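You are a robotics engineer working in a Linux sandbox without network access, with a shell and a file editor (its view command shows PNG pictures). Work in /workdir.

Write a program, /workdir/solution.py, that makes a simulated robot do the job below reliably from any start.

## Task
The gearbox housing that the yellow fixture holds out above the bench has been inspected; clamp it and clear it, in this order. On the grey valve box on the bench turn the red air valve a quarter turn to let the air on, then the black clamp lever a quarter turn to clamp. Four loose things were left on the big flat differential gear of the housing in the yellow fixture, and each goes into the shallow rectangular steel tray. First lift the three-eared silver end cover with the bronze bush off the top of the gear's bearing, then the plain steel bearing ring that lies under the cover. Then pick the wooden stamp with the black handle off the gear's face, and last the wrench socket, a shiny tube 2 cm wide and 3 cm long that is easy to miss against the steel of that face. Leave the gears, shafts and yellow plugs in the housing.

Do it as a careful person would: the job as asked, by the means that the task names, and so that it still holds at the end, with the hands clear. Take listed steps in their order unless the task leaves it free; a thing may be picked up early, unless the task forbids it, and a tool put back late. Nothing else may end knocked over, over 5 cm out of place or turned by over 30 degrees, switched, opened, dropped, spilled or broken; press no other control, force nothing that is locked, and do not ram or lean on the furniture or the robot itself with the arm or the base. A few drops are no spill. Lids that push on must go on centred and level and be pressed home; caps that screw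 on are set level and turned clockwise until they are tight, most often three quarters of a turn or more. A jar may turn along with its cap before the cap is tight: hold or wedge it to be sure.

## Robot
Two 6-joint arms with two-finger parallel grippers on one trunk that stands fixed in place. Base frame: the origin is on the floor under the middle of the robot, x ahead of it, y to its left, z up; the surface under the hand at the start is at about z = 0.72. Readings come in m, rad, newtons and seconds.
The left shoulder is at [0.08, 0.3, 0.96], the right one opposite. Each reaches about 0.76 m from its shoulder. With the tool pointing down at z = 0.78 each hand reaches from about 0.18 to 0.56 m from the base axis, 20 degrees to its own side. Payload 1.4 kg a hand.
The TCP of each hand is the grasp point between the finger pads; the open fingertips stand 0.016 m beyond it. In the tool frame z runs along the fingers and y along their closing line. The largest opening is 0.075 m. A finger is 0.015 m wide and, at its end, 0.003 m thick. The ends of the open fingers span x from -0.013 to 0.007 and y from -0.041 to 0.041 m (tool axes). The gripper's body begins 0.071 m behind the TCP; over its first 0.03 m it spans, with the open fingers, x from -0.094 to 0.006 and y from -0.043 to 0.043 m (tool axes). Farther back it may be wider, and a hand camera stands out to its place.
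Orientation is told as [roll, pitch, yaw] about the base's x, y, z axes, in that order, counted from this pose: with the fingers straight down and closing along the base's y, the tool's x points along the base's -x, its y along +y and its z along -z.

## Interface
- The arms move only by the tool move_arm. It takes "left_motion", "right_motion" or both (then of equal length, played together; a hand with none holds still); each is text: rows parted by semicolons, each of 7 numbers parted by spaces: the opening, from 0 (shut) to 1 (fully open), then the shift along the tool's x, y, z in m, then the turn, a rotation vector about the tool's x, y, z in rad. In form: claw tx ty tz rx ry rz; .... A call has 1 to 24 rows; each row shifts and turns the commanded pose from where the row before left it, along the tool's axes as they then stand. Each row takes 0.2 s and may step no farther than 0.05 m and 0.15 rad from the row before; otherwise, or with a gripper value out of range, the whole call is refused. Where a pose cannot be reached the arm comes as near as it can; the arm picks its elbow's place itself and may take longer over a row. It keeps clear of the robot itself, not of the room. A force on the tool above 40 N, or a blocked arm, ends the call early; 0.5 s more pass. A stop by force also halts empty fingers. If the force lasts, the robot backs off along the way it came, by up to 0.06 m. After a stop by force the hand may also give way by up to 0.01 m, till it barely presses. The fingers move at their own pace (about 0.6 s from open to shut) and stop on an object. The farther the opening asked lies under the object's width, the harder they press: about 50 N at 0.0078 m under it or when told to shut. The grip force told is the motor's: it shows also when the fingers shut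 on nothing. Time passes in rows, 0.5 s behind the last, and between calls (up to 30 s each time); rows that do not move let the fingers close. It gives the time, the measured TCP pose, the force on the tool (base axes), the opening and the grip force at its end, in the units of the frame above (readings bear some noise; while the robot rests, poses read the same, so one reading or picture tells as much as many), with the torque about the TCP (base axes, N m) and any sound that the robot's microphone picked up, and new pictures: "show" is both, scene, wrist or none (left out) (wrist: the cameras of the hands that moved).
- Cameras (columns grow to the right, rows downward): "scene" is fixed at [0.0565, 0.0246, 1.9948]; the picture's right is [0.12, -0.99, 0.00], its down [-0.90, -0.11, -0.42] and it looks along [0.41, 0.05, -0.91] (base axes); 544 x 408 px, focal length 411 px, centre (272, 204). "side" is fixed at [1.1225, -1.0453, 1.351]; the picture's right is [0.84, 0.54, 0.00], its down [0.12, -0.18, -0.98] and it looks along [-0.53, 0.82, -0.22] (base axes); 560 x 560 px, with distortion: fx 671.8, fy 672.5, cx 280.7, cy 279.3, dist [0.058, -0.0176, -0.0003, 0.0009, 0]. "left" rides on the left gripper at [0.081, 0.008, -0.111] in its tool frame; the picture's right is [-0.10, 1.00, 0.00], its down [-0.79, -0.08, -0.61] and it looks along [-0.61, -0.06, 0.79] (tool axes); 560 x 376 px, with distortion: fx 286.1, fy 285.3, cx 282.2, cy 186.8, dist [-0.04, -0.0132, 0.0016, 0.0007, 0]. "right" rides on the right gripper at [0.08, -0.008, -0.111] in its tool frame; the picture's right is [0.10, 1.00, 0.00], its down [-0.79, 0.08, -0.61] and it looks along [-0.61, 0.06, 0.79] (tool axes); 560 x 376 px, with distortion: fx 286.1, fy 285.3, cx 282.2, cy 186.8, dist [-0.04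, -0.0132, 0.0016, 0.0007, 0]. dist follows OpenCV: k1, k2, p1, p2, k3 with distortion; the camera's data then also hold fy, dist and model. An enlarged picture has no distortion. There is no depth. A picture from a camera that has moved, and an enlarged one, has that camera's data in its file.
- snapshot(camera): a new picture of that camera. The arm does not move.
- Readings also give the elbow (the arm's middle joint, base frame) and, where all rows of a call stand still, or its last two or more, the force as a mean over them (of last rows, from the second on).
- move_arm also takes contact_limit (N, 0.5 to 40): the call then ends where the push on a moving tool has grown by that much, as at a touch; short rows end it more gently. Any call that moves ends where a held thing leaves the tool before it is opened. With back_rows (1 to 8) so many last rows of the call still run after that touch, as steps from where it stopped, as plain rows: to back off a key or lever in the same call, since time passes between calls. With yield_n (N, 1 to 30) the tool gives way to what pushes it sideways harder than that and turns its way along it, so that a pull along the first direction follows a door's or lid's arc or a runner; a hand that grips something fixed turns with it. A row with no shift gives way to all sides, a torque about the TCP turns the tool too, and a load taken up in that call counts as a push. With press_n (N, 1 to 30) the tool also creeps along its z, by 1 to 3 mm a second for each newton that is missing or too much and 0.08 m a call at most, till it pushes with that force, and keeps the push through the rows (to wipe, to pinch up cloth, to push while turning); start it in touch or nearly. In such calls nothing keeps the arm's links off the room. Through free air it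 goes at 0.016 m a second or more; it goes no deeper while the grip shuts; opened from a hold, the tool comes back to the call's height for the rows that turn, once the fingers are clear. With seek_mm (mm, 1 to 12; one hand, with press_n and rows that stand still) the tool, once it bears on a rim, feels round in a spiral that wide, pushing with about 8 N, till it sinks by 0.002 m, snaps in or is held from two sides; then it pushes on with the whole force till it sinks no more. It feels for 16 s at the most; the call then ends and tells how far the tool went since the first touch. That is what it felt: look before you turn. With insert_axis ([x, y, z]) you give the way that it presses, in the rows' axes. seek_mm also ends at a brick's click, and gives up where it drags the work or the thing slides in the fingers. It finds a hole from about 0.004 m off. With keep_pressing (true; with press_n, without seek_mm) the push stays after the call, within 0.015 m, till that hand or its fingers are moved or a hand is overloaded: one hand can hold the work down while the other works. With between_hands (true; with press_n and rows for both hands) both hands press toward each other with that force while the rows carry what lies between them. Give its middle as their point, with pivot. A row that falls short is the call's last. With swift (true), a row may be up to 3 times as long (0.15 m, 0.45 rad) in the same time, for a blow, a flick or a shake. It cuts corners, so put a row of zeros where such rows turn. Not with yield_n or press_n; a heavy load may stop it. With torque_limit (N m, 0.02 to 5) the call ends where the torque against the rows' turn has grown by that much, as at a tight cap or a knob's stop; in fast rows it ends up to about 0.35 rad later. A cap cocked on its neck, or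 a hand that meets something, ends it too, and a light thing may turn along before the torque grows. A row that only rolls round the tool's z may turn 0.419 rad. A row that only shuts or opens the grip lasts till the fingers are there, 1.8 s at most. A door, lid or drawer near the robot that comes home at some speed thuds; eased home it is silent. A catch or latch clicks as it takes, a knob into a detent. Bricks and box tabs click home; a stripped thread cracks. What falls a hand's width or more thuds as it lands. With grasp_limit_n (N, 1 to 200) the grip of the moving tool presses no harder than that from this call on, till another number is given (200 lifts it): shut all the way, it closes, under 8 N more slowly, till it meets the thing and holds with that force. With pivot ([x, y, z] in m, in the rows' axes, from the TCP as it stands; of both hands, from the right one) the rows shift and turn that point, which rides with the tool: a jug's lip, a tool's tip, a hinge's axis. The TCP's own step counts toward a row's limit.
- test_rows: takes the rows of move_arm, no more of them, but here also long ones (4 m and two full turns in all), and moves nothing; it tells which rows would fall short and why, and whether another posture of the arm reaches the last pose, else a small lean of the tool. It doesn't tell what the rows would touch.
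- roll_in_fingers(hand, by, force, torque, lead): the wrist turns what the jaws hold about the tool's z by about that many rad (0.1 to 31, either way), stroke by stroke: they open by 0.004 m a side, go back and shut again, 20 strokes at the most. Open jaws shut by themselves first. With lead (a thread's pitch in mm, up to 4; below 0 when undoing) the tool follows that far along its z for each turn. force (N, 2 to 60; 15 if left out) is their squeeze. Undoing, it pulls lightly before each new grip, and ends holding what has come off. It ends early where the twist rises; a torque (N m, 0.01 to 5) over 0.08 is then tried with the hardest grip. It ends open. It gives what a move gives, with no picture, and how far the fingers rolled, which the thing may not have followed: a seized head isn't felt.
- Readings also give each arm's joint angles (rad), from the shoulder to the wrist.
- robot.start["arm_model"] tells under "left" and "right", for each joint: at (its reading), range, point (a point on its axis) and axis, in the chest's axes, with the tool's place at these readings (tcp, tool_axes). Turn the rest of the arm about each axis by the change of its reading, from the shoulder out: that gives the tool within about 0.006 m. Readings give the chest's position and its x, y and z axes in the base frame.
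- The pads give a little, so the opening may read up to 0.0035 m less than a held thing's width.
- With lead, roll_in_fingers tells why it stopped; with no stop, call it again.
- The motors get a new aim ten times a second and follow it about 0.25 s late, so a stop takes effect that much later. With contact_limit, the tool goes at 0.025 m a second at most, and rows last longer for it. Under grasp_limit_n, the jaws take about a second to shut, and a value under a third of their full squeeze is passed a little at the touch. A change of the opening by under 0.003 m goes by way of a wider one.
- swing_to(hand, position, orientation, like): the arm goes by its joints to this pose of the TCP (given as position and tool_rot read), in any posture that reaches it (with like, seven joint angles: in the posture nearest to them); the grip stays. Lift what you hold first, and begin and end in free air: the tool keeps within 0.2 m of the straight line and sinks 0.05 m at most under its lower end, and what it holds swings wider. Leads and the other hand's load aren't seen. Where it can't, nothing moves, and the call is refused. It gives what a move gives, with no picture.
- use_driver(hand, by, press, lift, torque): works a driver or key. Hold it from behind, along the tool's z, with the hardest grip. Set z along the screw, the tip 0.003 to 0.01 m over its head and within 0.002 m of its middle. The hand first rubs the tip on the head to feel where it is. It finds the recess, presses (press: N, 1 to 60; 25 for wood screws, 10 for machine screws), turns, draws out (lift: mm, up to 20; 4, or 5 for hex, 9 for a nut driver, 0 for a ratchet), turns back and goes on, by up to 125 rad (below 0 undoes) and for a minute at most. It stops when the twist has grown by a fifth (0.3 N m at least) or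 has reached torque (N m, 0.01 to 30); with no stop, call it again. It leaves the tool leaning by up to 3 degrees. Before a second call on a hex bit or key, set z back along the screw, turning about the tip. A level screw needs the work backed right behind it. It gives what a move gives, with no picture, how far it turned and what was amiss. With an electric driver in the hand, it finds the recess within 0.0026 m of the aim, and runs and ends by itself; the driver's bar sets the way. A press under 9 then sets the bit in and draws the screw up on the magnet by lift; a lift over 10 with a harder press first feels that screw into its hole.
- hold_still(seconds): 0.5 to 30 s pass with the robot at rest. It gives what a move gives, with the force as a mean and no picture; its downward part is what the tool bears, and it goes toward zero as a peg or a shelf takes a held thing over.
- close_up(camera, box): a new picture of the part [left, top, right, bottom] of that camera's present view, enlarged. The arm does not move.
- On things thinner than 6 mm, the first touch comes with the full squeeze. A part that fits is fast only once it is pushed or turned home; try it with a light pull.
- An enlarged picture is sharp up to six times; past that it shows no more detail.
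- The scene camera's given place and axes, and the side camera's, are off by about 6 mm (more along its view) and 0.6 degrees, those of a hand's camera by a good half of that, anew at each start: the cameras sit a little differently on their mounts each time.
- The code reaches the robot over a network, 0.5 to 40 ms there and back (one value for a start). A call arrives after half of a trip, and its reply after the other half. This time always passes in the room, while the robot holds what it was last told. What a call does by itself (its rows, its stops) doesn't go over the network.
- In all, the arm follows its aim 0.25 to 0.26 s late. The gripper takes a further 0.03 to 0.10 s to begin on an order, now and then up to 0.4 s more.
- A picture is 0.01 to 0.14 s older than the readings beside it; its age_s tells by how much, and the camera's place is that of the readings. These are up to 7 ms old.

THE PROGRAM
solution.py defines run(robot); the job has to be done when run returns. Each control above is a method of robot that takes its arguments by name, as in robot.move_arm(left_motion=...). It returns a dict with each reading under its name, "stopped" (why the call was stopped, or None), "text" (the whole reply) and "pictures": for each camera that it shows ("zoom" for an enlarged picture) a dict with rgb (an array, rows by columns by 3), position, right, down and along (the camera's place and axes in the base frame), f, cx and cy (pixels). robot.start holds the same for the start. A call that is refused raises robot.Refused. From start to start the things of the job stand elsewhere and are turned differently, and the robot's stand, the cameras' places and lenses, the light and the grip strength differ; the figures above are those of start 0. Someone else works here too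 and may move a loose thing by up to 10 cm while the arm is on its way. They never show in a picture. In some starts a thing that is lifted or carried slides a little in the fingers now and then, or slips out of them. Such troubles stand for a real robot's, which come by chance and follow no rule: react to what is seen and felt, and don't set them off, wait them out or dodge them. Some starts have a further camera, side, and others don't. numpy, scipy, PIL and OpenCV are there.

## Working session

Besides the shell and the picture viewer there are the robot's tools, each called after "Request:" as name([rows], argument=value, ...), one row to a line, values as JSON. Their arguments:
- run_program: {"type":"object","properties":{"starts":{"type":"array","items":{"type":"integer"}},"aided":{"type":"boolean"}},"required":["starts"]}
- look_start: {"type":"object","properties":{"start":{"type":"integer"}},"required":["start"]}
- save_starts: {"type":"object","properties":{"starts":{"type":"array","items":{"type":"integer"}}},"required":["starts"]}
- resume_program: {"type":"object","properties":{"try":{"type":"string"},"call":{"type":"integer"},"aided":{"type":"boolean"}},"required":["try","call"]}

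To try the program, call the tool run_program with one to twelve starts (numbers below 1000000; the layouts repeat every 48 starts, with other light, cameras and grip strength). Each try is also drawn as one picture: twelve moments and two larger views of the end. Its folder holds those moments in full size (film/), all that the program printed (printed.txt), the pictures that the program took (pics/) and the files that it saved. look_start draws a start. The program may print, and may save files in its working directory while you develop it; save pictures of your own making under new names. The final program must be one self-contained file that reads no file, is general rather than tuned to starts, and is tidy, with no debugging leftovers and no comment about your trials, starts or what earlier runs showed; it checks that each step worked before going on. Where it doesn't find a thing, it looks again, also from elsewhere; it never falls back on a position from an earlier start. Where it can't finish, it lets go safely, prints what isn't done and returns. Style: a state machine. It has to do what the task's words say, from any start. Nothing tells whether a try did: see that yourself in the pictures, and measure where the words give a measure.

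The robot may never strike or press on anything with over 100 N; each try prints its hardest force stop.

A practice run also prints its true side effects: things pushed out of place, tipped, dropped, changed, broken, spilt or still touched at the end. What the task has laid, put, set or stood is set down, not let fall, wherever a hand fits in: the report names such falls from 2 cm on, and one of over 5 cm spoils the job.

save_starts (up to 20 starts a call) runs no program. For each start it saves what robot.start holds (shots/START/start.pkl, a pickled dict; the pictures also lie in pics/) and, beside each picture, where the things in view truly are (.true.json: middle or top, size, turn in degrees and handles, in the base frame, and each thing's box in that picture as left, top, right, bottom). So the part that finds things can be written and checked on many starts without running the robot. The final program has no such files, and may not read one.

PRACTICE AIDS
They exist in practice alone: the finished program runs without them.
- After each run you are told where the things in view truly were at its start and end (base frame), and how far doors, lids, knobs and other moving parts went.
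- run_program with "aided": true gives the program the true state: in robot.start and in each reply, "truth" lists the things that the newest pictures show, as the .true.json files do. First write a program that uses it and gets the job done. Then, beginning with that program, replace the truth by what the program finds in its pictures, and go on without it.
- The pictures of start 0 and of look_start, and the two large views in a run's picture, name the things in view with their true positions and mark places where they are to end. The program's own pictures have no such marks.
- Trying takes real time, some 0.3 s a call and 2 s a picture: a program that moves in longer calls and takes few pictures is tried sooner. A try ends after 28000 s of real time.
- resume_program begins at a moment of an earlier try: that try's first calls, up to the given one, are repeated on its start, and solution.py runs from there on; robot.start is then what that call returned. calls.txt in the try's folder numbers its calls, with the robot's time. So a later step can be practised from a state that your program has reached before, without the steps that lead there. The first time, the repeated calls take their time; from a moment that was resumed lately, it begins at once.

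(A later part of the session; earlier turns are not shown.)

```bash
cd /workdir; ls; cat mk.sh; wc -l src/*; cat src/10_geometry.py src/20_shapes.py
```

```text
__pycache__
dev
exp
mk.sh
pics
runs
shots
solution.py
src
start0
#!/bin/sh
cd /workdir
if [ "$1" = final ]; then cat src/*.py > solution.py; else cat src/*.py dev/debug.py > solution.py; fi
python -m py_compile solution.py && wc -l solution.py
  204 src/10_geometry.py
   66 src/20_shapes.py
  230 src/30_vision.py
  263 src/40_arm.py
  181 src/50_cell.py
  220 src/60_ways.py
  362 src/70_job.py
 1526 total
"""Turns the air valve and the clamp lever, then clears four loose parts off the gear into the steel tray.

Things are found by fitting outlines of their shapes to the pictures. The joints are too soft to trust their readings,
so each hand measures its own error by looking at the things that it is about to work on."""
import collections
import contextlib
import copy
import math
import re
from dataclasses import dataclass, field
from itertools import islice, product
from typing import NamedTuple

import cv2
import numpy as np
from scipy.spatial.transform import Rotation

UP = np.array([0.0, 0.0, 1.0])
TOOL_DOWN = np.diag([-1.0, 1.0, -1.0])
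WRIST = np.array([-0.045, 0.0, -0.24])  # in the tool's axes


# ---------------------------------------------------------------- geometry

def rot(vector):
    return cv2.Rodrigues(np.asarray(vector, float))[0]


def rotvec(matrix):
    return Rotation.from_matrix(matrix).as_rotvec()


def level(angle):
    """The level unit vector at a heading in degrees."""
    return np.array([math.cos(math.radians(angle)), math.sin(math.radians(angle)), 0.0])


def bearing(vector):
    return math.degrees(math.atan2(vector[1], vector[0]))


def wrap(angle):
    return (angle + 180.0) % 360.0 - 180.0


def spin(angle):
    return rot(UP * math.radians(angle))


def attitude(heading, dip, roll=0.0):
    """Tool axes with the fingers along a heading, dipping below the horizon, and the jaws rolled from level."""
    return Rotation.from_euler('ZXY', [heading, roll, dip - 90.0], degrees=True).as_matrix() @ TOOL_DOWN


def angles_of(axes):
    """The heading, dip and roll of tool axes."""
    heading, roll, pitch = Rotation.from_matrix(axes @ TOOL_DOWN).as_euler('ZXY', degrees=True)
    return heading, pitch + 90.0, roll


def squared(axes):
    """The rotation nearest to rounded axes."""
    u, _, vt = np.linalg.svd(axes)
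    return u @ vt


class Pose(NamedTuple):
    at: np.ndarray
    axes: np.ndarray

    def point(self, local):
        return self.at + self.axes @ local

    def outward(self, local):
        return Pose(self.point(local.at), self.axes @ local.axes)

    def inward(self, other):
        return Pose((other.at - self.at) @ self.axes, self.axes.T @ other.axes)

    def moved(self, back=0.0, up=0.0):
        """Drawn back level, away from where the fingers point, and raised."""
        return Pose(self.at - level(angles_of(self.axes)[0]) * back + UP * up, self.axes)

    def backed(self, distance):
        """Drawn back along the fingers."""
        return Pose(self.at - self.axes[:, 2] * distance, self.axes)

    def tipped(self, angle):
        """With the fingers turned up about the wrist."""
        turn = rot([0.0, -math.radians(angle), 0.0])
        return self.outward(Pose(WRIST - turn @ WRIST, turn))

    def swung(self, centre, angle):
        return Pose(centre + spin(angle) @ (self.at - centre), spin(angle) @ self.axes)


def sample_line(line, spacing):
    """Evenly spaced points of a polyline, each with a second point a little farther on."""
    run = np.r_[0, np.cumsum(np.linalg.norm(np.diff(line, axis=0), axis=1))]
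    count = max(1, round(run[-1] / spacing))
    steps = (np.arange(count)[:, None] + 0.5) * run[-1] / count + [0.0, 3e-4]
    return np.stack([np.interp(steps, run, line[:, k]) for k in range(3)], -1)


class Solid:
    """An upright prism or cone, in millimetres: a rectangle grown by a radius that may taper from foot to top.

    `seen` names the edges that show in pictures: foot, top, sides."""

    def __init__(self, z, radius=0.0, half=(0, 0), at=(0, 0), seen='fts', tint=None, filled=True, turn=0,
                 arc=(0, 360), bore=0.0):
        self.z, self.radius, self.bore, self.half, self.at = (np.broadcast_to(pair, 2) / 1000.0
                                                              for pair in (z, radius, bore, half, at))
        self.seen, self.tint, self.filled, self.axes = seen, tint, filled, spin(turn)[:2, :2]
        self.middle = np.r_[self.at, self.z.mean()]
        angles = np.radians(np.linspace(*arc, 73) + 0.01)
        rays = np.stack([np.cos(angles), np.sin(angles)], 1)
        self.loops = [np.c_[(np.sign(rays) * self.half + size * rays) @ self.axes.T + self.at, np.full(73, height)]
                      for sizes in (self.radius, self.bore)[:1 + self.bore.any()]
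                      for size, height in zip(sizes, self.z)]

    def edges(self, eye, spacing):
        foot, top = self.loops[:2]
        shown = [line for line, key in zip(self.loops, 'ftft') if key in self.seen]
        if 's' in self.seen:
            sight, middle = foot + top - 2 * eye, self.middle - eye
            spread = sight @ np.cross(middle, UP) / (sight @ middle)
            shown += [np.array([foot[i], top[i]]) for i in (spread.argmin(), spread.argmax())]
        return np.concatenate([sample_line(line, spacing) for line in shown])

    def distance(self, points):
        flat = np.abs((points[..., :2] - self.at) @ self.axes) - self.half
        x, y, z = flat[..., 0], flat[..., 1], points[..., 2]
        out = np.hypot(np.maximum(x, 0), np.maximum(y, 0)) + np.minimum(np.maximum(x, y), 0)
        across = out - np.interp(z, self.z, self.radius)
        if self.bore.any():
            across = np.maximum(across, np.interp(z, self.z, self.bore) - out)
        along = np.maximum(self.z[0] - z, z - self.z[1])
        return np.where(along > 0, np.hypot(np.maximum(across, 0), along), np.maximum(across, along))


class Wire:
    """An edge through given points, in millimetres."""
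    seen, tint, filled, middle = True, None, False, np.zeros(3)

    def __init__(self, points):
        self.points = np.array(points) / 1000.0

    def edges(self, eye, spacing):
        return sample_line(self.points, spacing)


class Thing:
    """A shape in some place: `at` is the origin of its solids, `turn` a heading in degrees or the shape's axes."""

    def __init__(self, shape, at, turn=0.0):
        self.shape, self.at = shape, np.array(at, float)
        self.axes = turn if np.ndim(turn) else spin(turn)
        self.yaw, self.upright = bearing(self.axes[:, 0]), self.axes[2, 2] > 0.99

    def world(self, local):
        return self.at + np.asarray(local, float) @ self.axes.T

    def local(self, points):
        return (points - self.at) @ self.axes

    def hull(self):
        return self.world(np.concatenate([line for solid in self.shape for line in solid.loops]))

    def footprint(self):
        """The middle of the circle that it stands in, at the height of its lowest point, and that circle's radius."""
        hull = self.hull()
        middle, radius = cv2.minEnclosingCircle(np.float32(hull[:, :2] * 1000))
        return np.r_[np.divide(middle, 1000), hull[:, 2].min()], radius / 1000

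    def shifted(self, shift):
        return Thing(self.shape, self.at + shift, self.axes)

    def swung(self, centre, angle):
        return Thing(self.shape, *Pose(self.at, self.axes).swung(centre, angle))

    def distance(self, points):
        local = self.local(points)
        return np.min([s.distance(local) for s in self.shape if s.filled] + [np.ones(local.shape[:-1])], axis=0)

    def hides(self, points, eye):
        sight = (eye - points) / np.linalg.norm(eye - points, axis=1, keepdims=True)
        rays = self.local(points[:, None] + sight[:, None] * np.geomspace(0.002, 0.13, 20)[:, None])
        hidden = np.zeros(len(points), bool)
        for solid in self.shape:
            if solid.filled:
                near = np.abs(rays[..., 2] - solid.middle[2]) < np.ptp(solid.z) / 2
                hidden[np.nonzero(near)[0][solid.distance(rays[near]) < -0.0003]] = True
        return hidden

    def sketch(self, view, pixels):
        """Pairs of neighbouring points on the edges, with the tint and a spot inside the solid that each is on.

        Tints count only while the thing stands upright."""
        spacing = pixels * np.linalg.norm(self.at - view.eye) / view.f
        parts = [(solid, solid.edges(self.local(view.eye), spacing)) for solid in self.shape if solid.seen]
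        return (self.world(np.concatenate([pairs for _, pairs in parts])),
                np.array([solid.tint if self.upright else None for solid, pairs in parts for _ in pairs]),
                self.world(np.concatenate([0.6 * pairs[:, 0] + 0.4 * solid.middle for solid, pairs in parts])))


# ---------------------------------------------------------------- shapes, in millimetres

def mark(z, radius=0.0, half=(0, 0), at=(0, 0), **more):
    """An outline that shows in pictures and takes no room."""
    return Solid(z, radius, half, at, seen='t', filled=False, **more)


BENCH_Z = 0.72
FACE_Z = 1.161
HIGH_UP = 1.1  # what is higher than this is on the housing
BOX_HEIGHT = 0.055
SEAT = 0.040

GEAR = [Solid((-30, 0), 92, seen='t'), mark(0, 82), Solid((-1, 9), (65, 62), seen='t'), mark(9, 55),
        Solid((17, 20), 35.5, seen='fs'), Solid((20, 36), (35.5, 31), seen='ts'), Solid((9, 40), 27, seen='s')]
BOLTS = [(78, 106), (4, 115), (-46, 105), (-93, 68), (-113, -32), (-92, -74), (-41, -122), (3, -158)]
HOUSING = ([Solid((-200, -2), 111, seen=''), Solid((-20, -2), 15, (12, 0), (-117, 9), seen='', turn=-4),
            mark(-2, 104, arc=(90, 215)), mark(-2, 7, at=(-130, 9)), mark(-2, 15, at=(-129, 9), arc=(85, 265)),
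            Solid((-200, -2), 1, (110, 45), (10, -120), seen='', turn=-42),
            Solid((-30, 30), 31, at=(55, -114), seen=''), Solid((30, 100), 10, at=(55, -114), seen=''),
            Solid((-30, 26), 31, at=(131, 12), seen='')]
           + [mark(-2, 4.5, at=bolt) for bolt in BOLTS]
           + [mark(-2, 9.5, at=bolt, arc=bearing(bolt) + np.array([-80, 80])) for bolt in BOLTS]
           + [Solid((-30, -2), 3, at=bolt, seen='') for bolt in BOLTS])
BULGES = ([solid for solid in HOUSING if solid.filled]
          + [Solid((-200, -2), radius, at=at, seen='')
             for radius, at in (*zip((11, 11, 10, 11, 16, 13, 16, 16), BOLTS), (113, (0, 0)), (42, (-73, 33)),
                                (15, (-130, 9)), (15, (-117, 8)))])
RING = [Solid((0, 16), 34.3, bore=(31, 25.7))]
EARS = {angle: 40 * level(angle)[:2] for angle in (0, 120, 240)}
COVER = ([Solid((0, 8.5), 35, bore=15), Solid((8.5, 19), 27, bore=15), Solid((19, 31), 14.7, bore=11.7, tint='tan')]
         + [Solid((0, 8.5), 9, at=at, seen='ft', arc=(angle - 110, angle + 110)) for angle, at in EARS.items()]
         + [mark(z, 4.8, at=at) for at in EARS.values() for z in (0, 8.5)])
STAMP = [Solid((0, 3.5), 0, (24, 12), seen='f'), Solid((3.5, 18), 1, (24, 12), tint='tan'),
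         Solid((18, 41), (7, 6.2), seen='s', tint='black'), Solid((41, 54), (6.2, 12.3), seen='s', tint='black'),
         Solid((54, 60), (12.3, 13), seen='s'), Solid((60, 68), (13, 8.3), seen='ts')]
SOCKET = [Solid((0, 28), 9.5)]
TRAY = [Solid((0, 25), 12, (73, 93), filled=False, seen='t'), mark(2, 6, (73, 93))]
VALVE_BOX = [Solid((-55, 0), 3, (66, 121), (25, -90)), mark(0, 0, (7.5, 40), (-31.5, -20)),
             mark(0, 0, (7.5, 45), (-31.5, -150)), Solid((-41, -11), 0, (0, 75), (-45.5, -90), filled=False)]


def lever(tint):
    return [Solid((0, 22), 10.5, seen='fs', tint=tint), Solid((14, 32), 2, (33.5, 3.5), (26, 0), tint=tint)]


FINGER_EDGES = [[(4.4, 41.2, 16.3), (4.4, 45, -8.7), (4.4, 61, -46.7)], [(4.4, 37.3, 13.3), (4.4, 42, -54.5)],
                [(1.4, 38.5, 17.3), (-1.6, 38, 16.5), (-7.6, 38, 14.3), (-19.6, 38.5, 2.3), (-32.8, 39, -12.7),
                 (-48, 40.4, -29)], [(4.4, 45, -61.2), (4.4, 60, -60.9)]]
OPEN_FINGERS = [Wire(np.array(edge) * [1, side, 1]) for edge in FINGER_EDGES for side in (1, -1)]
FINGER_SECTIONS = [(15, -8, 3.5), (8, -14, 4.5), (0, -21, 6), (-9, -29, 7.5), (-20, -39, 12), (-32, -50, 17),
                   (-46, -62, 23.5), (-60, -70, 23.5)]  # place along the finger, upper edge, thickness
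FULL_OPENING = 0.075
EMPTY = 0.0015  # the most that the jaws read when they are shut on nothing
FINGERTIP = np.array([0.0065, 0.0, 0.016])  # its lower corner
PAD = np.array([-0.002, 0.0, 0.006])
BLACK_PIVOT = np.array([0.0, -0.125, 0.0])
TRAY_WALLS = [Solid((0, 25), 1, half, at, seen='') for side in (1, -1)
              for half, at in (((2, 104), (82 * side, 0)), ((84, 2), (0, 102 * side)))]
BENCH = [Solid((-470, -441), 0, (215, 450), (-170, -275), seen='')]  # its front part, from the gear's face
BLUE_TRAY = ([Solid((-441, -423), 1, (3, 170), (-114, -59), seen='')]
             + [Solid((-441, -415), 27, at=(-67, y), seen='') for y in (61, -19, -99, -179)])
TRUNK = Thing([Solid((820, 905), 10, (125, 420), (50, 0), seen='')]
              + [Solid((905, 1010), 60, at=(70, 300 * side), seen='') for side in (1, -1)], np.zeros(3))
```

```bash
cd /workdir; cat src/30_vision.py src/40_arm.py
```

```text
# ---------------------------------------------------------------- pictures and model fitting

class View:
    """A picture without distortion, and the pinhole camera that took it."""

    def __init__(self, picture):
        self.eye = np.array(picture['position'], float)
        self.axes = squared(np.stack([picture[k] for k in ('right', 'down', 'along')], 1))
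        self.f = float(picture['f'])
        self.centre = np.array([picture['cx'], picture['cy']]) - 0.5
        self.rgb = np.ascontiguousarray(picture['rgb'])
        self.size = np.array(self.rgb.shape[1::-1])
        if picture.get('dist') is not None:
            ideal = np.array([[self.f, 0, self.centre[0]], [0, self.f, self.centre[1]], [0, 0, 1]])
            real = ideal.copy()
            real[1, 1] = picture.get('fy', self.f)
            maps = cv2.initUndistortRectifyMap(real, np.array(picture['dist'], float), None, ideal,
                                               tuple(self.size), cv2.CV_32FC1)
            self.rgb = cv2.remap(self.rgb, *maps, cv2.INTER_CUBIC, borderMode=cv2.BORDER_REPLICATE)
        self.tone = np.log(self.rgb.astype(np.float32) + 15)
        self.tone -= np.median(self.tone - self.tone.mean(2, keepdims=True), axis=(0, 1)) + np.median(self.tone)
        self.maps = {}

    def placed(self, pose):
        view = copy.copy(self)
        view.eye, view.axes = pose
        return view

    def pixels(self, points):
        local = (points - self.eye) @ self.axes
        return self.centre + self.f * local[..., :2] / np.maximum(local[..., 2:], 1e-3)

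    def on_plane(self, pixels, z):
        rays = np.concatenate([(pixels - self.centre) / self.f, np.ones_like(pixels[..., :1])], -1) @ self.axes.T
        return self.eye + rays * (z - self.eye[2]) / rays[..., 2:]

    def shows(self, points, border=2):
        pixels = self.pixels(points)
        return ((pixels > border) & (pixels < self.size - 1 - border)).all(-1)

    def covered(self, balls):
        """The pixels that show balls, each given by its centre and radius."""
        mask = np.zeros(self.size[::-1], np.uint8)
        for centre, radius in balls:
            size = self.f * radius / max((centre - self.eye) @ self.axes[:, 2], radius)
            cv2.circle(mask, [int(value) for value in self.pixels(centre)], int(size), 1, -1)
        return mask > 0

    def detail(self):
        """The picture without its shading."""
        return cv2.GaussianBlur(self.tone, (0, 0), 0.8) - cv2.GaussianBlur(self.tone, (0, 0), 2.5)

    def edge_map(self, blur):
        """Edge strength, evened out over the picture, as a vector at twice the edge's angle."""
        if blur not in self.maps:
            tone = cv2.GaussianBlur(self.tone, (0, 0), 1.0)
            du, dv = cv2.Sobel(tone, -1, 1, 0) / 8, cv2.Sobel(tone, -1, 0, 1) / 8
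            power = (du * du + dv * dv).mean(2)
            scale = cv2.GaussianBlur(power, (0, 0), 2.5) + 0.5 * power + 0.012 ** 2
            vectors = np.dstack([(dv * dv - du * du).mean(2) / scale, (-2 * du * dv).mean(2) / scale])
            self.maps[blur] = cv2.GaussianBlur(vectors, (0, 0), blur) if blur else vectors
        return self.maps[blur]

    def tint_map(self, tint):
        """From 0 to 1: how much each pixel has that colour."""
        if tint not in self.maps:
            red, green, blue = cv2.split(cv2.GaussianBlur(self.tone, (0, 0), 0.7))
            self.maps[tint] = {
                'tan': np.exp(-((red - green - 0.19) / 0.12) ** 2 - ((green - blue - 0.42) / 0.24) ** 2),
                'red': np.clip((red - green - np.abs(green - blue) - 0.15) / 0.3, 0, 1),
                'black': np.clip((-np.maximum(red, blue) - 0.15) / 0.5, 0, 1)}[tint]
        return self.maps[tint]


class Sketch:
    """What a view would show of some things, to be scored for many trial moves of them at once."""

    def __init__(self, view, things, others=(), border=4, most=600):
        pairs, tints, spots = map(np.concatenate, zip(*(thing.sketch(view, 2.5) for thing in things)))
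        free = view.shows(pairs[:, 0], border)
        for thing in (*things, *others):
            free[free] = ~thing.hides(pairs[free, 0], view.eye)
        _, apart = np.unique(view.pixels(pairs[free, 0]) // 3 @ [1, 10000], return_index=True)
        kept = np.nonzero(free)[0][np.sort(apart)][::len(apart) // most + 1]
        self.view, self.pairs = view, pairs[kept]
        self.spots = {tint: spots[kept][tints[kept] == tint] for tint in sorted(set(tints[kept]) - {None})}

    def scores(self, turns, shifts, blur=0):
        """Edge and tint scores when the things' points p go to turn @ p + shift."""
        view = self.view
        matrices = np.float32(view.axes.T @ turns)
        offsets = np.float32((shifts - view.eye) @ view.axes)[..., None]

        def project(points):
            local = matrices @ np.float32(points.T) + offsets
            scale = np.float32(view.f) / np.maximum(local[:, 2], 1e-3)
            return local[:, 0] * scale + np.float32(view.centre[0]), local[:, 1] * scale + np.float32(view.centre[1])

        if not len(self.pairs):
            return np.zeros((2, len(turns)))
        (u, v), (du, dv) = project(self.pairs[:, 0]), project(self.pairs[:, 1])
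        du, dv = du - u, dv - v
        seen = cv2.remap(view.edge_map(blur), u, v, cv2.INTER_LINEAR)
        edges = (seen[..., 0] * (du * du - dv * dv) + seen[..., 1] * 2 * du * dv) / (du * du + dv * dv + 1e-9)
        tints = [cv2.remap(view.tint_map(tint), *project(spots), cv2.INTER_LINEAR).mean(1)
                 for tint, spots in self.spots.items()]
        return np.array([edges.mean(1), np.mean(tints, axis=0) if tints else np.zeros(len(turns))])

    def information(self, pivot):
        """How firmly the edges pin down a shift and a turn about the pivot: an inverse covariance."""
        points = self.pairs[:, 0]
        pixels = self.view.pixels(points)
        across = (self.view.pixels(self.pairs[:, 1]) - pixels)[:, ::-1] * [1, -1]
        across /= np.linalg.norm(across, axis=1, keepdims=True) + 1e-9
        moves = [*np.eye(3), *(np.cross(axis, points - pivot) for axis in np.eye(3))]
        slopes = np.array([((self.view.pixels(points + 1e-5 * move) - pixels) * across).sum(1) for move in moves]) * 1e5
        return 5 * slopes @ slopes.T / len(points)


class Fit:
    """The rigid move of sketched things that their view bears out best, found by differential evolution.

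    The move is a shift (m) and a turn (rad) about the pivot; the columns of `spread` span the likely moves."""

    def __init__(self, sketch, pivot, spread, samples=2000, pull=0.02, allowed=None):
        self.sketch, self.pivot, self.spread = sketch, np.array(pivot, float), np.array(spread, float)
        self.pull, self.allowed, self.free = pull, allowed, self.spread.any(axis=0)
        random = np.random.default_rng(0)
        pool = random.uniform(-1, 1, (samples, 6))
        if allowed:
            pool = pool[allowed(self.pivot + pool @ self.spread[:3].T)]
        merits = np.concatenate([self.merits(part, 2.5) for part in np.array_split(pool, samples // 500 + 1)])
        size = 120 if samples > 1000 else 50
        pool = pool[np.argsort(-merits)[:size]]
        for blur, rounds, leaders in ((2.5, 12, size // 2), (1.2, 12, size // 4), (0, 22, size // 10)):
            merits = self.merits(pool, blur)
            for _ in range(rounds):
                leader = pool[random.choice(np.argsort(-merits)[:leaders], size)]
                stride = random.uniform(0.2, 0.9, (size, 1))
                near = np.argsort(np.linalg.norm((leader[:, None] - pool) * self.free, axis=2), axis=1)
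                a, b = pool[near[np.arange(size), random.integers(0, size // 4, (2, size))]]
                trials = leader + stride * (a - b) + random.normal(0, 0.004 * (blur + 0.3), (size, 6))
                trials = np.clip(trials, -1.5, 1.5)
                gains = self.merits(trials, blur)
                better = gains > merits
                pool[better], merits[better] = trials[better], gains[better]
        best = pool[merits.argmax()][None]
        self.move = self.spread @ best[0]
        (self.turn,), (self.shift,) = self.moves(best)
        self.edges, self.tint = sketch.scores(*self.moves(best))[:, 0]

    def moves(self, trials):
        turns = Rotation.from_rotvec(trials @ self.spread[3:].T).as_matrix()
        return turns, self.pivot - turns @ self.pivot + trials @ self.spread[:3].T

    def merits(self, trials, blur):
        edges, tints = self.sketch.scores(*self.moves(trials), blur)
        merits = edges + (0.05 + 0.1 * blur) * tints - self.pull * trials ** 2 @ self.free
        if self.allowed:
            merits -= ~self.allowed(self.pivot + trials @ self.spread[:3].T)
        return merits

    def carried(self, thing):
        return Thing(thing.shape, self.turn @ thing.at + self.shift, self.turn @ thing.axes)

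    def undone(self, pose):
        """A camera's or hand's pose, moved the other way, so that the things may stay where they are."""
        return Pose(self.shift, self.turn).inward(pose)


def seek(view, things, reach, swing=0.0, others=(), samples=2000, allowed=None, rise=0.0, tilt=0.0):
    """The things, moved together to fit a view, and the fit.

    They slide by up to reach and rise (m), and turn by up to swing and tilt (degrees)."""
    spread = np.r_[np.broadcast_to(reach, 2), rise, np.radians([tilt, tilt, swing])]
    for border, most in ((-999, 150), (4, 600)):
        fit = Fit(Sketch(view, things, others, border, most), things[0].at, np.diag(spread), samples, 0.005, allowed)
        things = [fit.carried(thing) for thing in things]
        spread, samples = np.minimum(spread, np.repeat([0.004, 0.08], 3)), 500
    return things, fit


def recognise(view, shape, rests, spot, reach):
    """How a shape lies near a spot on a surface, and how well that fits the view.

    It is tried on its rests, each given as a tilt and a twist in degrees, and then as leaning on something."""
    steps = np.arange(-reach, reach + 0.001, 0.003)
    shifts = np.array([(x, y, 0) for x, y in product(steps, steps) if math.hypot(x, y) < reach + 0.005])
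    turns, found = np.broadcast_to(np.eye(3), (len(shifts), 3, 3)), []
    leans = product(range(20, 180, 35), {twist for _, twist in rests})
    for (tilt, twist), play in [(rest, 2) for rest in rests] + [(lean, 18) for lean in leans]:
        if play > 2 and max(score for _, score in found) > 0.6:
            break
        guesses = []
        for heading in range(0, 360, 15):
            thing = Thing(shape, spot, spin(heading) @ rot([0, math.radians(tilt), 0]) @ spin(twist))
            thing = thing.shifted(spot - thing.footprint()[0])
            merits = Sketch(view, [thing], most=150).scores(turns, shifts, 3.0)[0]
            guesses.append((merits.max(), thing.shifted(shifts[merits.argmax()])))
        for _, thing in sorted(guesses, key=lambda guess: -guess[0])[:2]:
            (thing,), fit = seek(view, [thing], 0.005, 10, samples=1000, tilt=play)
            found.append((thing, fit.edges - 0.005 * play))
    return max(found, key=lambda pair: pair[1])


def patches(mask):
    """The middles of the patches in a mask, the largest first."""
    _, _, stats, middles = cv2.connectedComponentsWithStats(np.uint8(mask))
    areas = stats[1:, cv2.CC_STAT_AREA]
    return [middles[1 + k] for k in np.argsort(-areas) if areas[k] >= 8]


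def odd_spot(view, gear, others):
    """Where a small upright thing breaks the circles of the gear's turned face, and how clearly."""
    radii = np.arange(0.057, 0.0895, 0.001)
    face = (gear.at + np.array([level(angle) for angle in np.arange(0, 360, 0.75)])[:, None] * radii[:, None]
            + UP * np.interp(radii, [0.062, 0.065], [0.0095, 0.0005])[:, None])
    tone = cv2.remap(cv2.GaussianBlur(view.tone, (0, 0), 0.8), np.float32(view.pixels(face)), None, cv2.INTER_LINEAR)
    steps = np.abs(2 * tone - np.roll(tone, 2, 0) - np.roll(tone, -2, 0)).mean(2)
    steps = np.clip(steps / np.maximum(np.median(steps, axis=0), np.median(steps) + 1e-4) - 2, 0, 4)
    face = face.reshape(-1, 3)
    hidden = np.any([thing.hides(face, view.eye) for thing in (gear, *others)], axis=0)
    steps[cv2.dilate(np.uint8(hidden).reshape(steps.shape), np.ones((9, 7))) > 0] = 0
    slopes, grid = (view.eye - face) / (view.eye - face)[:, 2:], np.arange(-0.1005, 0.101, 0.001)
    votes = [np.histogram2d(*(face - gear.at + slopes * (z - face[:, 2:])).T[:2], grid, weights=steps.ravel())[0]
             for z in gear.at[2] + np.linspace(0.004, 0.024, 5)]
    votes = cv2.GaussianBlur(np.mean(votes, axis=0), (0, 0), 5)
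    return gear.at + np.r_[grid[list(np.unravel_index(votes.argmax(), votes.shape))] + 0.0005, 0], votes.max()


# ---------------------------------------------------------------- the arms

class Trouble(Exception):
    """A step did not work out."""


class Chain:
    """The joints of one arm, to tell beforehand which poses it reaches."""

    def __init__(self, start, side):
        model = start['arm_model'][side]
        chest, origin = np.array(start['chest axes'], float).T, np.array(start['chest position'], float)
        self.free = [k for k, (low, high) in enumerate(model['range']) if high > low]
        self.at = np.array(model['at'])[self.free]
        self.low, self.high = np.array(model['range'])[self.free].T + [[0.04], [-0.04]]
        self.high[3] = min(self.high[3], 1.25)  # bent farther, the gripper can meet the wrist
        self.points = np.array(model['point'])[self.free] @ chest.T + origin
        self.axes = np.array(model['axis'])[self.free] @ chest.T
        self.tool = Pose(chest @ model['tcp'] + origin, squared(chest @ np.array(model['tool_axes']).T))
        self.shoulder = self.points[1]

    def forward(self, angles):
        """The tool's pose and its Jacobian."""
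        turn, shift, points, axes = np.eye(3), np.zeros(3), [], []
        for point, axis, change in zip(self.points, self.axes, angles - self.at):
            points.append(turn @ point + shift)
            axes.append(turn @ axis)
            joint = rot(axis * change)
            turn, shift = turn @ joint, turn @ (point - joint @ point) + shift
        tool = Pose(turn @ self.tool.at + shift, turn @ self.tool.axes)
        return tool, np.vstack([np.cross(axes, tool.at - np.array(points)).T, np.transpose(axes)])

    def solve(self, pose, bend, slack=0.0):
        """The nearest joint readings with the elbow's at `bend` or more, and whether they give the pose."""
        angles, low, scale = self.at, np.r_[self.low[:2], bend, self.low[3:]], np.repeat([1, 0.2], 3)
        for _ in range(25):
            tool, jacobian = self.forward(angles + slack)
            miss = np.r_[pose.at - tool.at, cv2.Rodrigues(pose.axes @ tool.axes.T)[0].ravel()] * scale
            if np.linalg.norm(miss) < 5e-4:
                return angles, True
            jacobian *= scale[:, None]
            step = jacobian.T @ np.linalg.solve(jacobian @ jacobian.T + 1e-5 * np.eye(6), miss)
            angles = np.clip(angles + step / max(1, np.abs(step).max() / 0.4), low, self.high)
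        return angles, False


class Belief:
    """A Kalman filter for how a hand truly stands at one site.

    It holds how far each joint is off its reading, and how far the site is off where the scene camera puts it."""
    SPREAD = np.r_[np.radians([0.8, 0.8, 1.0, 4.0, 1.5, 1.2]), 0.007, 0.007, 0.005]
    DRIFT = np.r_[np.radians([0.07, 0.07, 0.1, 0.3, 0.25, 0.25]), 0.0005, 0.0005, 0.0005]

    def __init__(self):
        self.error, self.doubt, self.angles = np.zeros(9), np.diag(self.SPREAD ** 2), None

    def drift(self, angles):
        if self.angles is not None:
            self.doubt += np.diag(self.DRIFT ** 2) * (1 + 6 * np.linalg.norm(angles - self.angles))
        self.angles = angles

    def learn(self, jacobian, move, information):
        expected = jacobian @ self.doubt @ jacobian.T
        gain = self.doubt @ jacobian.T @ np.linalg.inv(expected)
        self.error += gain @ move
        self.doubt -= gain @ (expected - np.linalg.inv(np.linalg.inv(expected) + information)) @ gain.T


class Hand:
    """One arm. Its poses are true ones: the readings plus an error that the hand's camera measures."""

    def __init__(self, robot, side):
        self.robot, self.side, self.reply = robot, side, robot.start
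        self.outward = 1 if side == 'left' else -1
        self.chain = Chain(robot.start, side)
        self.command = self.reading()
        self.claw, self.laden = 1.0, False
        self.site, self.beliefs = None, collections.defaultdict(Belief)
        self.camera = View(robot.start['pictures'][side])
        self.mount = self.find_mount(self.camera)

    def find_mount(self, view):
        """Where the camera sits on the hand, from its picture of the open fingers."""
        view = view.placed(self.reading().inward(Pose(view.eye, view.axes)))
        fit = Fit(Sketch(view, [Thing(OPEN_FINGERS, np.zeros(3))]), view.eye, 0.013 * np.eye(6), 3000)
        return fit.undone(Pose(view.eye, view.axes)) if fit.edges > 0.35 else Pose(view.eye, view.axes)

    def reading(self):
        turn = Rotation.from_euler('xyz', self.reply[self.side + '_tool_rot']).as_matrix()
        return Pose(np.array(self.reply[self.side + '_position'], float), turn @ TOOL_DOWN)

    def angles(self):
        return np.array(self.reply[self.side + '_joint angles'])[self.chain.free]

    def error_at(self, angles):
        """The tool's true pose at some joint readings, in the axes of the pose that is read there."""
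        error = self.beliefs[self.site].error
        true = self.chain.forward(angles + error[:6])[0]
        return self.chain.forward(angles)[0].inward(Pose(true.at + error[6:], true.axes))

    def pose(self):
        return self.reading().outward(self.error_at(self.angles()))

    def solve(self, pose):
        error = self.beliefs[self.site].error
        return self.chain.solve(Pose(pose.at - error[6:], pose.axes), 0.52, error[:6])

    def as_read(self, pose):
        return pose.outward(self.error_at(self.solve(pose)[0]).inward(Pose(np.zeros(3), np.eye(3))))

    def width(self):
        return self.reply[self.side + '_grip_width']

    def lag(self):
        return np.linalg.norm(self.command.at - self.reading().at)

    def reaches(self, *poses):
        return all(self.solve(pose)[1] for pose in poses)

    def within_reach(self, command):
        """A commanded pose, with the fingers as much flatter as keeps the elbow from straightening."""
        poses = [Pose(command.at, command.axes @ rot([0, -tilt, 0])) for tilt in np.arange(0, 0.35, 0.01)]
        return next((pose for pose in poses if self.chain.solve(pose, 0.48)[1]), command)

    def heading_to(self, point):
        return bearing(point - self.chain.shoulder)

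    def steepest(self, at, heading, dips):
        """The pose at a point with the first of the dips that the arm can take."""
        poses = [Pose(at, attitude(heading, dip)) for dip in dips]
        return next((pose for pose in poses if self.reaches(pose)), poses[-1])

    def send(self, rows, **options):
        """Play rows. Gives how many of them ran, since a row that is out of reach ends the call."""
        text = '; '.join(' '.join('%.5f' % value for value in (self.claw, *row)) for row in rows)
        self.reply = self.robot.move_arm(**{self.side + '_motion': text}, **options)
        stopped, short = self.reply['stopped'], re.search(r'out of reach.*?row (\d+)', self.reply['text'])
        for row in rows:
            self.command = self.command.outward(Pose(row[:3], rot(row[3:])))
        sagging = self.laden and self.lag() < 0.06
        if stopped or short:
            self.command = self.reading()
        if stopped and not (sagging and 'blocked' in stopped):
            raise Trouble('the %s arm %s' % (self.side, stopped))
        return int(short[1]) if short else len(rows)

    def steps(self, goals, pace):
        """Poses on straight lines from the commanded one through the goals, starting and ending gently."""
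        knots = [self.command, *goals]
        turns = [rotvec(a.axes.T @ b.axes) for a, b in zip(knots, goals)]
        run = np.cumsum([0] + [max(np.linalg.norm(b.at - a.at), np.linalg.norm(turn) / 3, 1e-6)
                               for a, b, turn in zip(knots, goals, turns)])
        count = math.ceil(run[-1] / pace) + 1
        strides = np.minimum(np.minimum(np.arange(count), np.arange(count)[::-1]) + 1, 2)
        places = np.interp(np.cumsum(strides) / strides.sum() * run[-1], run, np.arange(len(knots)))
        return [Pose(knots[k].at + (place - k) * (knots[k + 1].at - knots[k].at),
                     knots[k].axes @ rot((place - k) * turns[k]))
                for place, k in zip(places, np.minimum(places.astype(int), len(turns) - 1))]

    def follow(self, goals, pace, lead=0.03, **options):
        """Go through the goals, leading the command by what the soft joints now trail it, up to lead (m)."""
        reading = self.reading()
        lag = np.r_[self.command.at - reading.at, rotvec(self.command.axes @ reading.axes.T)]
        lag *= min(1.0, lead / (np.linalg.norm(lag[:3]) + 1e-9))
        poses = self.steps([self.within_reach(Pose(goal.at + lag[:3], rot(lag[3:]) @ goal.axes))
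                            for goal in map(self.as_read, goals)], pace)
        for _ in range(8):
            rows = [before.inward(pose) for before, pose in zip([self.command, *poses], poses[:24])]
            poses = poses[self.send([np.r_[row.at, rotvec(row.axes)] for row in rows], **options):]
            if not poses:
                return
            poses = self.steps(poses[1:] or poses, pace)
        raise Trouble('the way is beyond the reach of the %s arm' % self.side)

    def travel(self, *goals, **options):
        self.follow(goals, 0.02 if self.laden else 0.035, **options)

    def creep(self, *goals, **options):
        self.follow(goals, 0.008, **options)

    def aim(self, point):
        """Bring the TCP in line with a point by the wrist alone, whose joints stick the least."""
        for _ in range(4):
            angles = self.chain.solve(self.command, 0.3)[0]
            tool, jacobian = self.chain.forward(angles)
            turn = np.linalg.lstsq(jacobian[:3, 3:5], point - self.pose().at, rcond=None)[0]
            size = np.linalg.norm(jacobian[:3, 3:5] @ turn)
            if size < 0.002:
                return
            angles = angles + np.r_[0, 0, 0, turn * min(1.0, 0.008 / size), 0]
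            row = tool.inward(self.chain.forward(angles)[0])
            self.send([np.r_[row.at, rotvec(row.axes)], np.zeros(6)])

    def stroke(self, way):
        """Come down to a way and push along it until its end, a firm stop, or a lever that snaps free; then rise."""
        places = np.array([pose.at for pose in way])
        self.travel(way[0].moved(up=0.065))
        self.creep(way[0].moved(up=0.04))
        self.creep(way[0])
        for _ in range(30):
            gaps = np.linalg.norm((places - self.pose().at)[:, :2], axis=1)
            left = len(way) - 1 - gaps.argmin()
            if left == 0 or gaps.min() > 0.010 or self.lag() > (0.028 if left < 12 else 0.088):
                break
            self.creep(way[min(gaps.argmin() + 6, len(way) - 1)], lead=0.09)
        self.creep(self.pose(), lead=0.0)
        self.travel(self.pose().moved(up=0.06), lead=0.0)

    def open_to(self, width):
        self.claw = min(width / FULL_OPENING, 1.0)
        self.send(np.zeros((3, 6)), grasp_limit_n=200)

    def share_in_view(self, pose, points):
        return self.camera.placed(pose.outward(self.mount)).shows(points, 20).mean()

    def look(self):
        self.reply = self.robot.hold_still(seconds=0.5)
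        picture = self.robot.snapshot(camera=self.side)['pictures'][self.side]
        return View(picture).placed(self.pose().outward(self.mount))

    def register(self, things, others=()):
        """Look at known things, which others may hide, and learn the hand's error from them. Gives the view."""
        view, belief = self.look(), self.beliefs[self.site]
        first = belief.angles is None
        belief.drift(self.angles())
        jacobian = np.c_[self.chain.forward(self.angles())[1], np.eye(6, 3)]
        spread = 2.5 * np.linalg.cholesky(jacobian @ belief.doubt @ jacobian.T)
        start = pose = self.pose()
        rough = (1, 30000, -50, 200) if first else (1, 4000, -5, 200)
        for share, samples, border, most in (rough, (0.3, 1000, 4, 600)):
            sketch = Sketch(view.placed(pose.outward(self.mount)), things, others, border, most)
            fit = Fit(sketch, pose.at, share * spread, samples, 0.02 * share)
            pose = fit.undone(pose)
        if fit.edges < (0.24 if first else 0.2):
            del self.beliefs[self.site]
            raise Trouble('the %s hand does not recognise what is before it' % self.side)
        belief.learn(jacobian, np.r_[pose.at - start.at, rotvec(pose.axes @ start.axes.T)], sketch.information(pose.at))
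        return view.placed(self.pose().outward(self.mount))

    def bulk(self):
        """Balls (centre, radius) that hold the whole arm."""
        tool = self.pose()
        joints = [self.chain.shoulder, self.reply[self.side + '_elbow'], tool.point(WRIST), tool.backed(0.05).at]
        return [(centre, 0.085) for a, b in zip(joints, joints[1:]) for centre in np.linspace(a, b, 8)]

    def outline(self, opening):
        """Balls (centres in the tool's axes, radii) that stand for the fingers, the body and the camera."""
        balls = [(x, side * (opening * 500 + y), z, 1.5)
                 for z, upper, thick in FINGER_SECTIONS for side in (1, -1)
                 for x, y in ((5, 1.5), (5, thick - 1.5), (upper / 2, thick - 1.5), (upper + 1.5, 1.5))]
        balls += [(x, y, z, 6) for x in (0, -45, -88) for y in (-50, -25, 0, 25, 50) for z in (-72, -100)]
        balls += [(-40, 0, z, 40) for z in (-140, -180, -220)]
        balls += [(x, 8 * self.outward, -115, radius) for x, radius in ((20, 9), (38, 9), (56, 9), (81, 13))]
        balls = np.array(balls) / 1000.0
        return balls[:, :3], balls[:, 3]

    def clearance(self, at, axes, opening, obstacles):
        """The least gap between the hand and the obstacles, for one tool position or many."""
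        centres, radii = self.outline(opening)
        points = np.asarray(at)[..., None, :] + centres @ axes.T
        return np.min([(thing.distance(points) - radii).min(-1) for thing in obstacles], axis=0)
```

```bash
cd /workdir; cat src/50_cell.py
```

```text
# ---------------------------------------------------------------- where things are

class Pinch(NamedTuple):
    """A place to hold a fallen part by, in millimetres about its axis. The jaws close across that axis or along it."""
    radius: float
    z: float
    width: float
    axial: bool = False


@dataclass(eq=False)
class Part:
    """A loose thing to be cleared. Lengths are in metres."""
    name: str
    shape: list
    tips: float          # height of the fingertips above its foot, to take it off the gear
    opening: float       # of the jaws as they come in for that
    widths: tuple        # least and most between the jaws when they hold it so
    corner: tuple        # of the tray that it goes to
    rests: list          # the ways that it can lie after a fall
    pinches: list
    place: str = 'gear'  # or 'astray', 'tray', 'lost'
    thing: Thing = None  # as it was last seen
    missed: list = field(default_factory=list)    # headings from which the hand did not get it
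    searches: list = field(default_factory=list)  # whether each found it


class Cell:
    """What the cameras have shown of the work place."""

    def __init__(self, robot, hands):
        self.robot, self.hands = robot, hands
        self.cover = Part('end cover', COVER, 0.019, 0.045, (0.025, 0.033), (1, 1),
                          [(0, 0), (180, 0), (138, 22), (138, 98)],
                          [Pinch(0, 25, 29), Pinch(25, 4, 20), Pinch(24, 9.5, 19, True), Pinch(0, 14, 54)])
        self.ring = Part('bearing ring', RING, -0.003, 0.075, (0.063, 0.071), (-1, -1), [(0, 0), (180, 0), (90, 0)],
                         [Pinch(30, 8, 9), Pinch(0, 8, 68.6), Pinch(30, 8, 16, True)])
        self.stamp = Part('stamp', STAMP, 0.041, 0.050, (0.010, 0.028), (1, -1), [(0, 0), (98, 0), (92, 90)],
                          [Pinch(0, 31, 14), Pinch(0, 57, 26)])
        self.socket = Part('socket', SOCKET, 0.011, 0.042, (0.016, 0.031), (-1, 1), [(0, 0), (83, 0)],
                           [Pinch(0, 14, 19), Pinch(0, 14, 28, True)])
        self.parts = [self.cover, self.ring, self.stamp, self.socket]
        self.gear = self.box = self.tray = self.levers = None
        self.scene = View(robot.start['pictures']['scene'])
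        self.backdrop = np.full(self.scene.rgb.shape, np.nan)

    def next_part(self):
        return next((part for part in self.parts if part.place in ('gear', 'astray')), None)

    def things_on(self, place, *but):
        return [part.thing for part in self.parts if part.thing and part.place == place and part not in but]

    def fixed(self, shape):
        return Thing(shape, self.gear.at, self.gear.yaw)

    def in_tray(self, thing):
        return (np.abs(self.tray.local(thing.hull())[:, :2]) < TRAY[0].half + TRAY[0].radius + 0.002).all()

    # ---- pictures

    def snapshot(self, camera):
        return View(self.robot.snapshot(camera=camera)['pictures'][camera])

    def overview(self):
        self.scene = self.snapshot('scene')
        return self.scene

    def views(self):
        """The overview, and then what each other camera shows."""
        yield self.scene
        yield from (self.snapshot(camera) for camera in self.robot.start['pictures'] if camera != 'scene')

    def close_up(self, point, radius):
        scene = self.scene
        half = radius * scene.f / np.linalg.norm(point - scene.eye) * scene.size / scene.size[1]
        corner = np.clip(scene.pixels(point) - half, 0, scene.size - 2 * half)
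        box = [int(value) for value in (*corner, *(corner + 2 * half))]
        return View(self.robot.close_up(camera='scene', box=box)['pictures']['zoom'])

    def behind_arms(self):
        return self.scene.covered(ball for hand in self.hands for ball in hand.bulk())

    def keep_backdrop(self):
        """Note how the work place looks wherever the arms have hidden it so far."""
        fresh = np.isnan(self.backdrop[..., 0]) & ~self.behind_arms()
        self.backdrop[fresh] = self.scene.detail()[fresh]

    def changes(self):
        """Spots on the bench where the overview differs from the backdrop for no known reason."""
        before = np.nan_to_num(self.backdrop)
        change = np.abs(self.scene.detail() - before) - 0.5 * cv2.dilate(np.abs(before), np.ones((3, 3)))
        known = [(at + UP * 0.01, size + 0.01) for at, size in map(Thing.footprint, self.things_on('tray'))]
        change[self.behind_arms() | self.scene.covered(known)] = 0
        marked = cv2.GaussianBlur(np.clip(change.max(2), 0, 0.06), (0, 0), 3) > 0.014
        for pixel in patches(marked):
            low, high = (self.scene.on_plane(pixel, z) - UP * 0.01 for z in (BENCH_Z + 0.01, FACE_Z))
            if self.fixed(BENCH).distance(low) < 0.005 < min(self.box.distance(low), self.fixed(BULGES).distance(high)):
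                yield low

    # ---- finding things: each tells whether it did

    def find_box(self, view):
        found = []
        for pixel in patches(view.tint_map('red') > 0.5)[:8]:
            box = Thing(VALVE_BOX, view.on_plane(pixel, BENCH_Z + BOX_HEIGHT + 0.025) - UP * 0.025)
            things = [box, Thing(lever('red'), box.at, -90), Thing(lever('black'), box.world(BLACK_PIVOT))]
            found.append(seek(view, things, 0.035, 100, samples=5000))
        if not found:
            return False
        things, _ = max(found, key=lambda pair: pair[1].edges)
        view = self.close_up(things[0].world([0.02, -0.09, 0]), 0.16)
        (self.box, *self.levers), fit = seek(view, things, 0.02, 8, samples=10000)
        return fit.edges > 0.38

    def find_gear(self, view):
        at = np.array([0.6, 0.0, FACE_Z])
        things = [Thing(GEAR, at), Thing(RING, at + UP * SEAT), Thing(COVER[:3], at + UP * (SEAT + 0.016))]
        things, _ = seek(view, things, (0.3, 0.6), samples=40000)
        view = self.close_up(things[0].at, 0.17)
        (gear, self.ring.thing, cover), fit = seek(view, things, 0.02, samples=4000)
        (self.cover.thing,), _ = seek(view, [Thing(COVER, cover.at)], 0.002, 60)
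        (housing,), _ = seek(view, [Thing(HOUSING, gear.at, self.box.yaw)], 0.002, 10, [gear], 1000)
        self.gear = Thing(GEAR + HOUSING, gear.at, housing.yaw)
        return fit.edges > 0.25

    def find_tray(self, view):
        """Anywhere on the bench at first, and later near where it was; what lies in it has gone along."""
        old = self.tray or Thing(TRAY, [0.42, 0, BENCH_Z])
        reach, samples = (0.12, 20000) if self.tray else ((0.3, 0.6), 100000)
        (tray,), _ = seek(view, [old], reach, 90, samples=samples)
        (tray,), fit = seek(self.close_up(tray.at, 0.16), [tray], 0.015, 5, [TRUNK], 4000)
        if fit.edges < 0.48:
            return False
        self.tray = Thing(TRAY, tray.at, old.yaw + wrap(2 * (tray.yaw - old.yaw)) / 2)
        for part in self.parts:
            if part.place == 'tray':
                part.thing = part.thing.swung(old.at, self.tray.yaw - old.yaw).shifted(tray.at - old.at)
        return True

    def find_on_gear(self, part, view):
        """Standing on the gear: where it was last, or else anywhere on the face."""
        others = self.things_on('gear', part, self.socket)
        if part is self.socket:
            at, clearness = odd_spot(view, self.gear, others)
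            if clearness > 1.2:
                part.thing = Thing(SOCKET, at)
            return clearness > 1.2

        def on_face(points):
            return np.abs(np.linalg.norm(points - self.gear.at, axis=1) - 0.078) < 0.016

        guess = part.thing
        for _ in range(2):
            if guess:
                (thing,), fit = seek(view, [guess], 0.008, 15 * (part is not self.ring), [self.gear, *others])
                if fit.edges > 0.38:
                    part.thing = thing
                    return True
            if part is self.stamp:
                (guess,), _ = seek(view, [Thing(STAMP, self.gear.at)], 0.094, 90, samples=200000, allowed=on_face)
        return False

    def find_fallen(self, part, spot, reach, least):
        """Any way up, within some reach of a spot."""
        thing, score = recognise(self.close_up(spot, reach + 0.06), part.shape, part.rests, spot, reach)
        if score > least:
            part.thing, part.place = thing, 'tray' if self.in_tray(thing) else 'astray'
        return score > least

    def find_on_bench(self, part):
        """Near where it was, if that is on the bench; or else where the overview has changed."""
        if part.thing and part.thing.at[2] < HIGH_UP:
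            if self.find_fallen(part, np.r_[part.thing.at[:2], BENCH_Z], 0.045, 0.42):
                return True
        return any(self.find_fallen(part, spot, 0.027, 0.39) for spot in islice(self.changes(), 4))

    def find_toppled(self, part):
        """On the gear; the socket is too like the gear's own circles to be told from them as it lies."""
        return part is not self.socket and self.find_fallen(part, self.gear.at, 0.09, 0.42)
```

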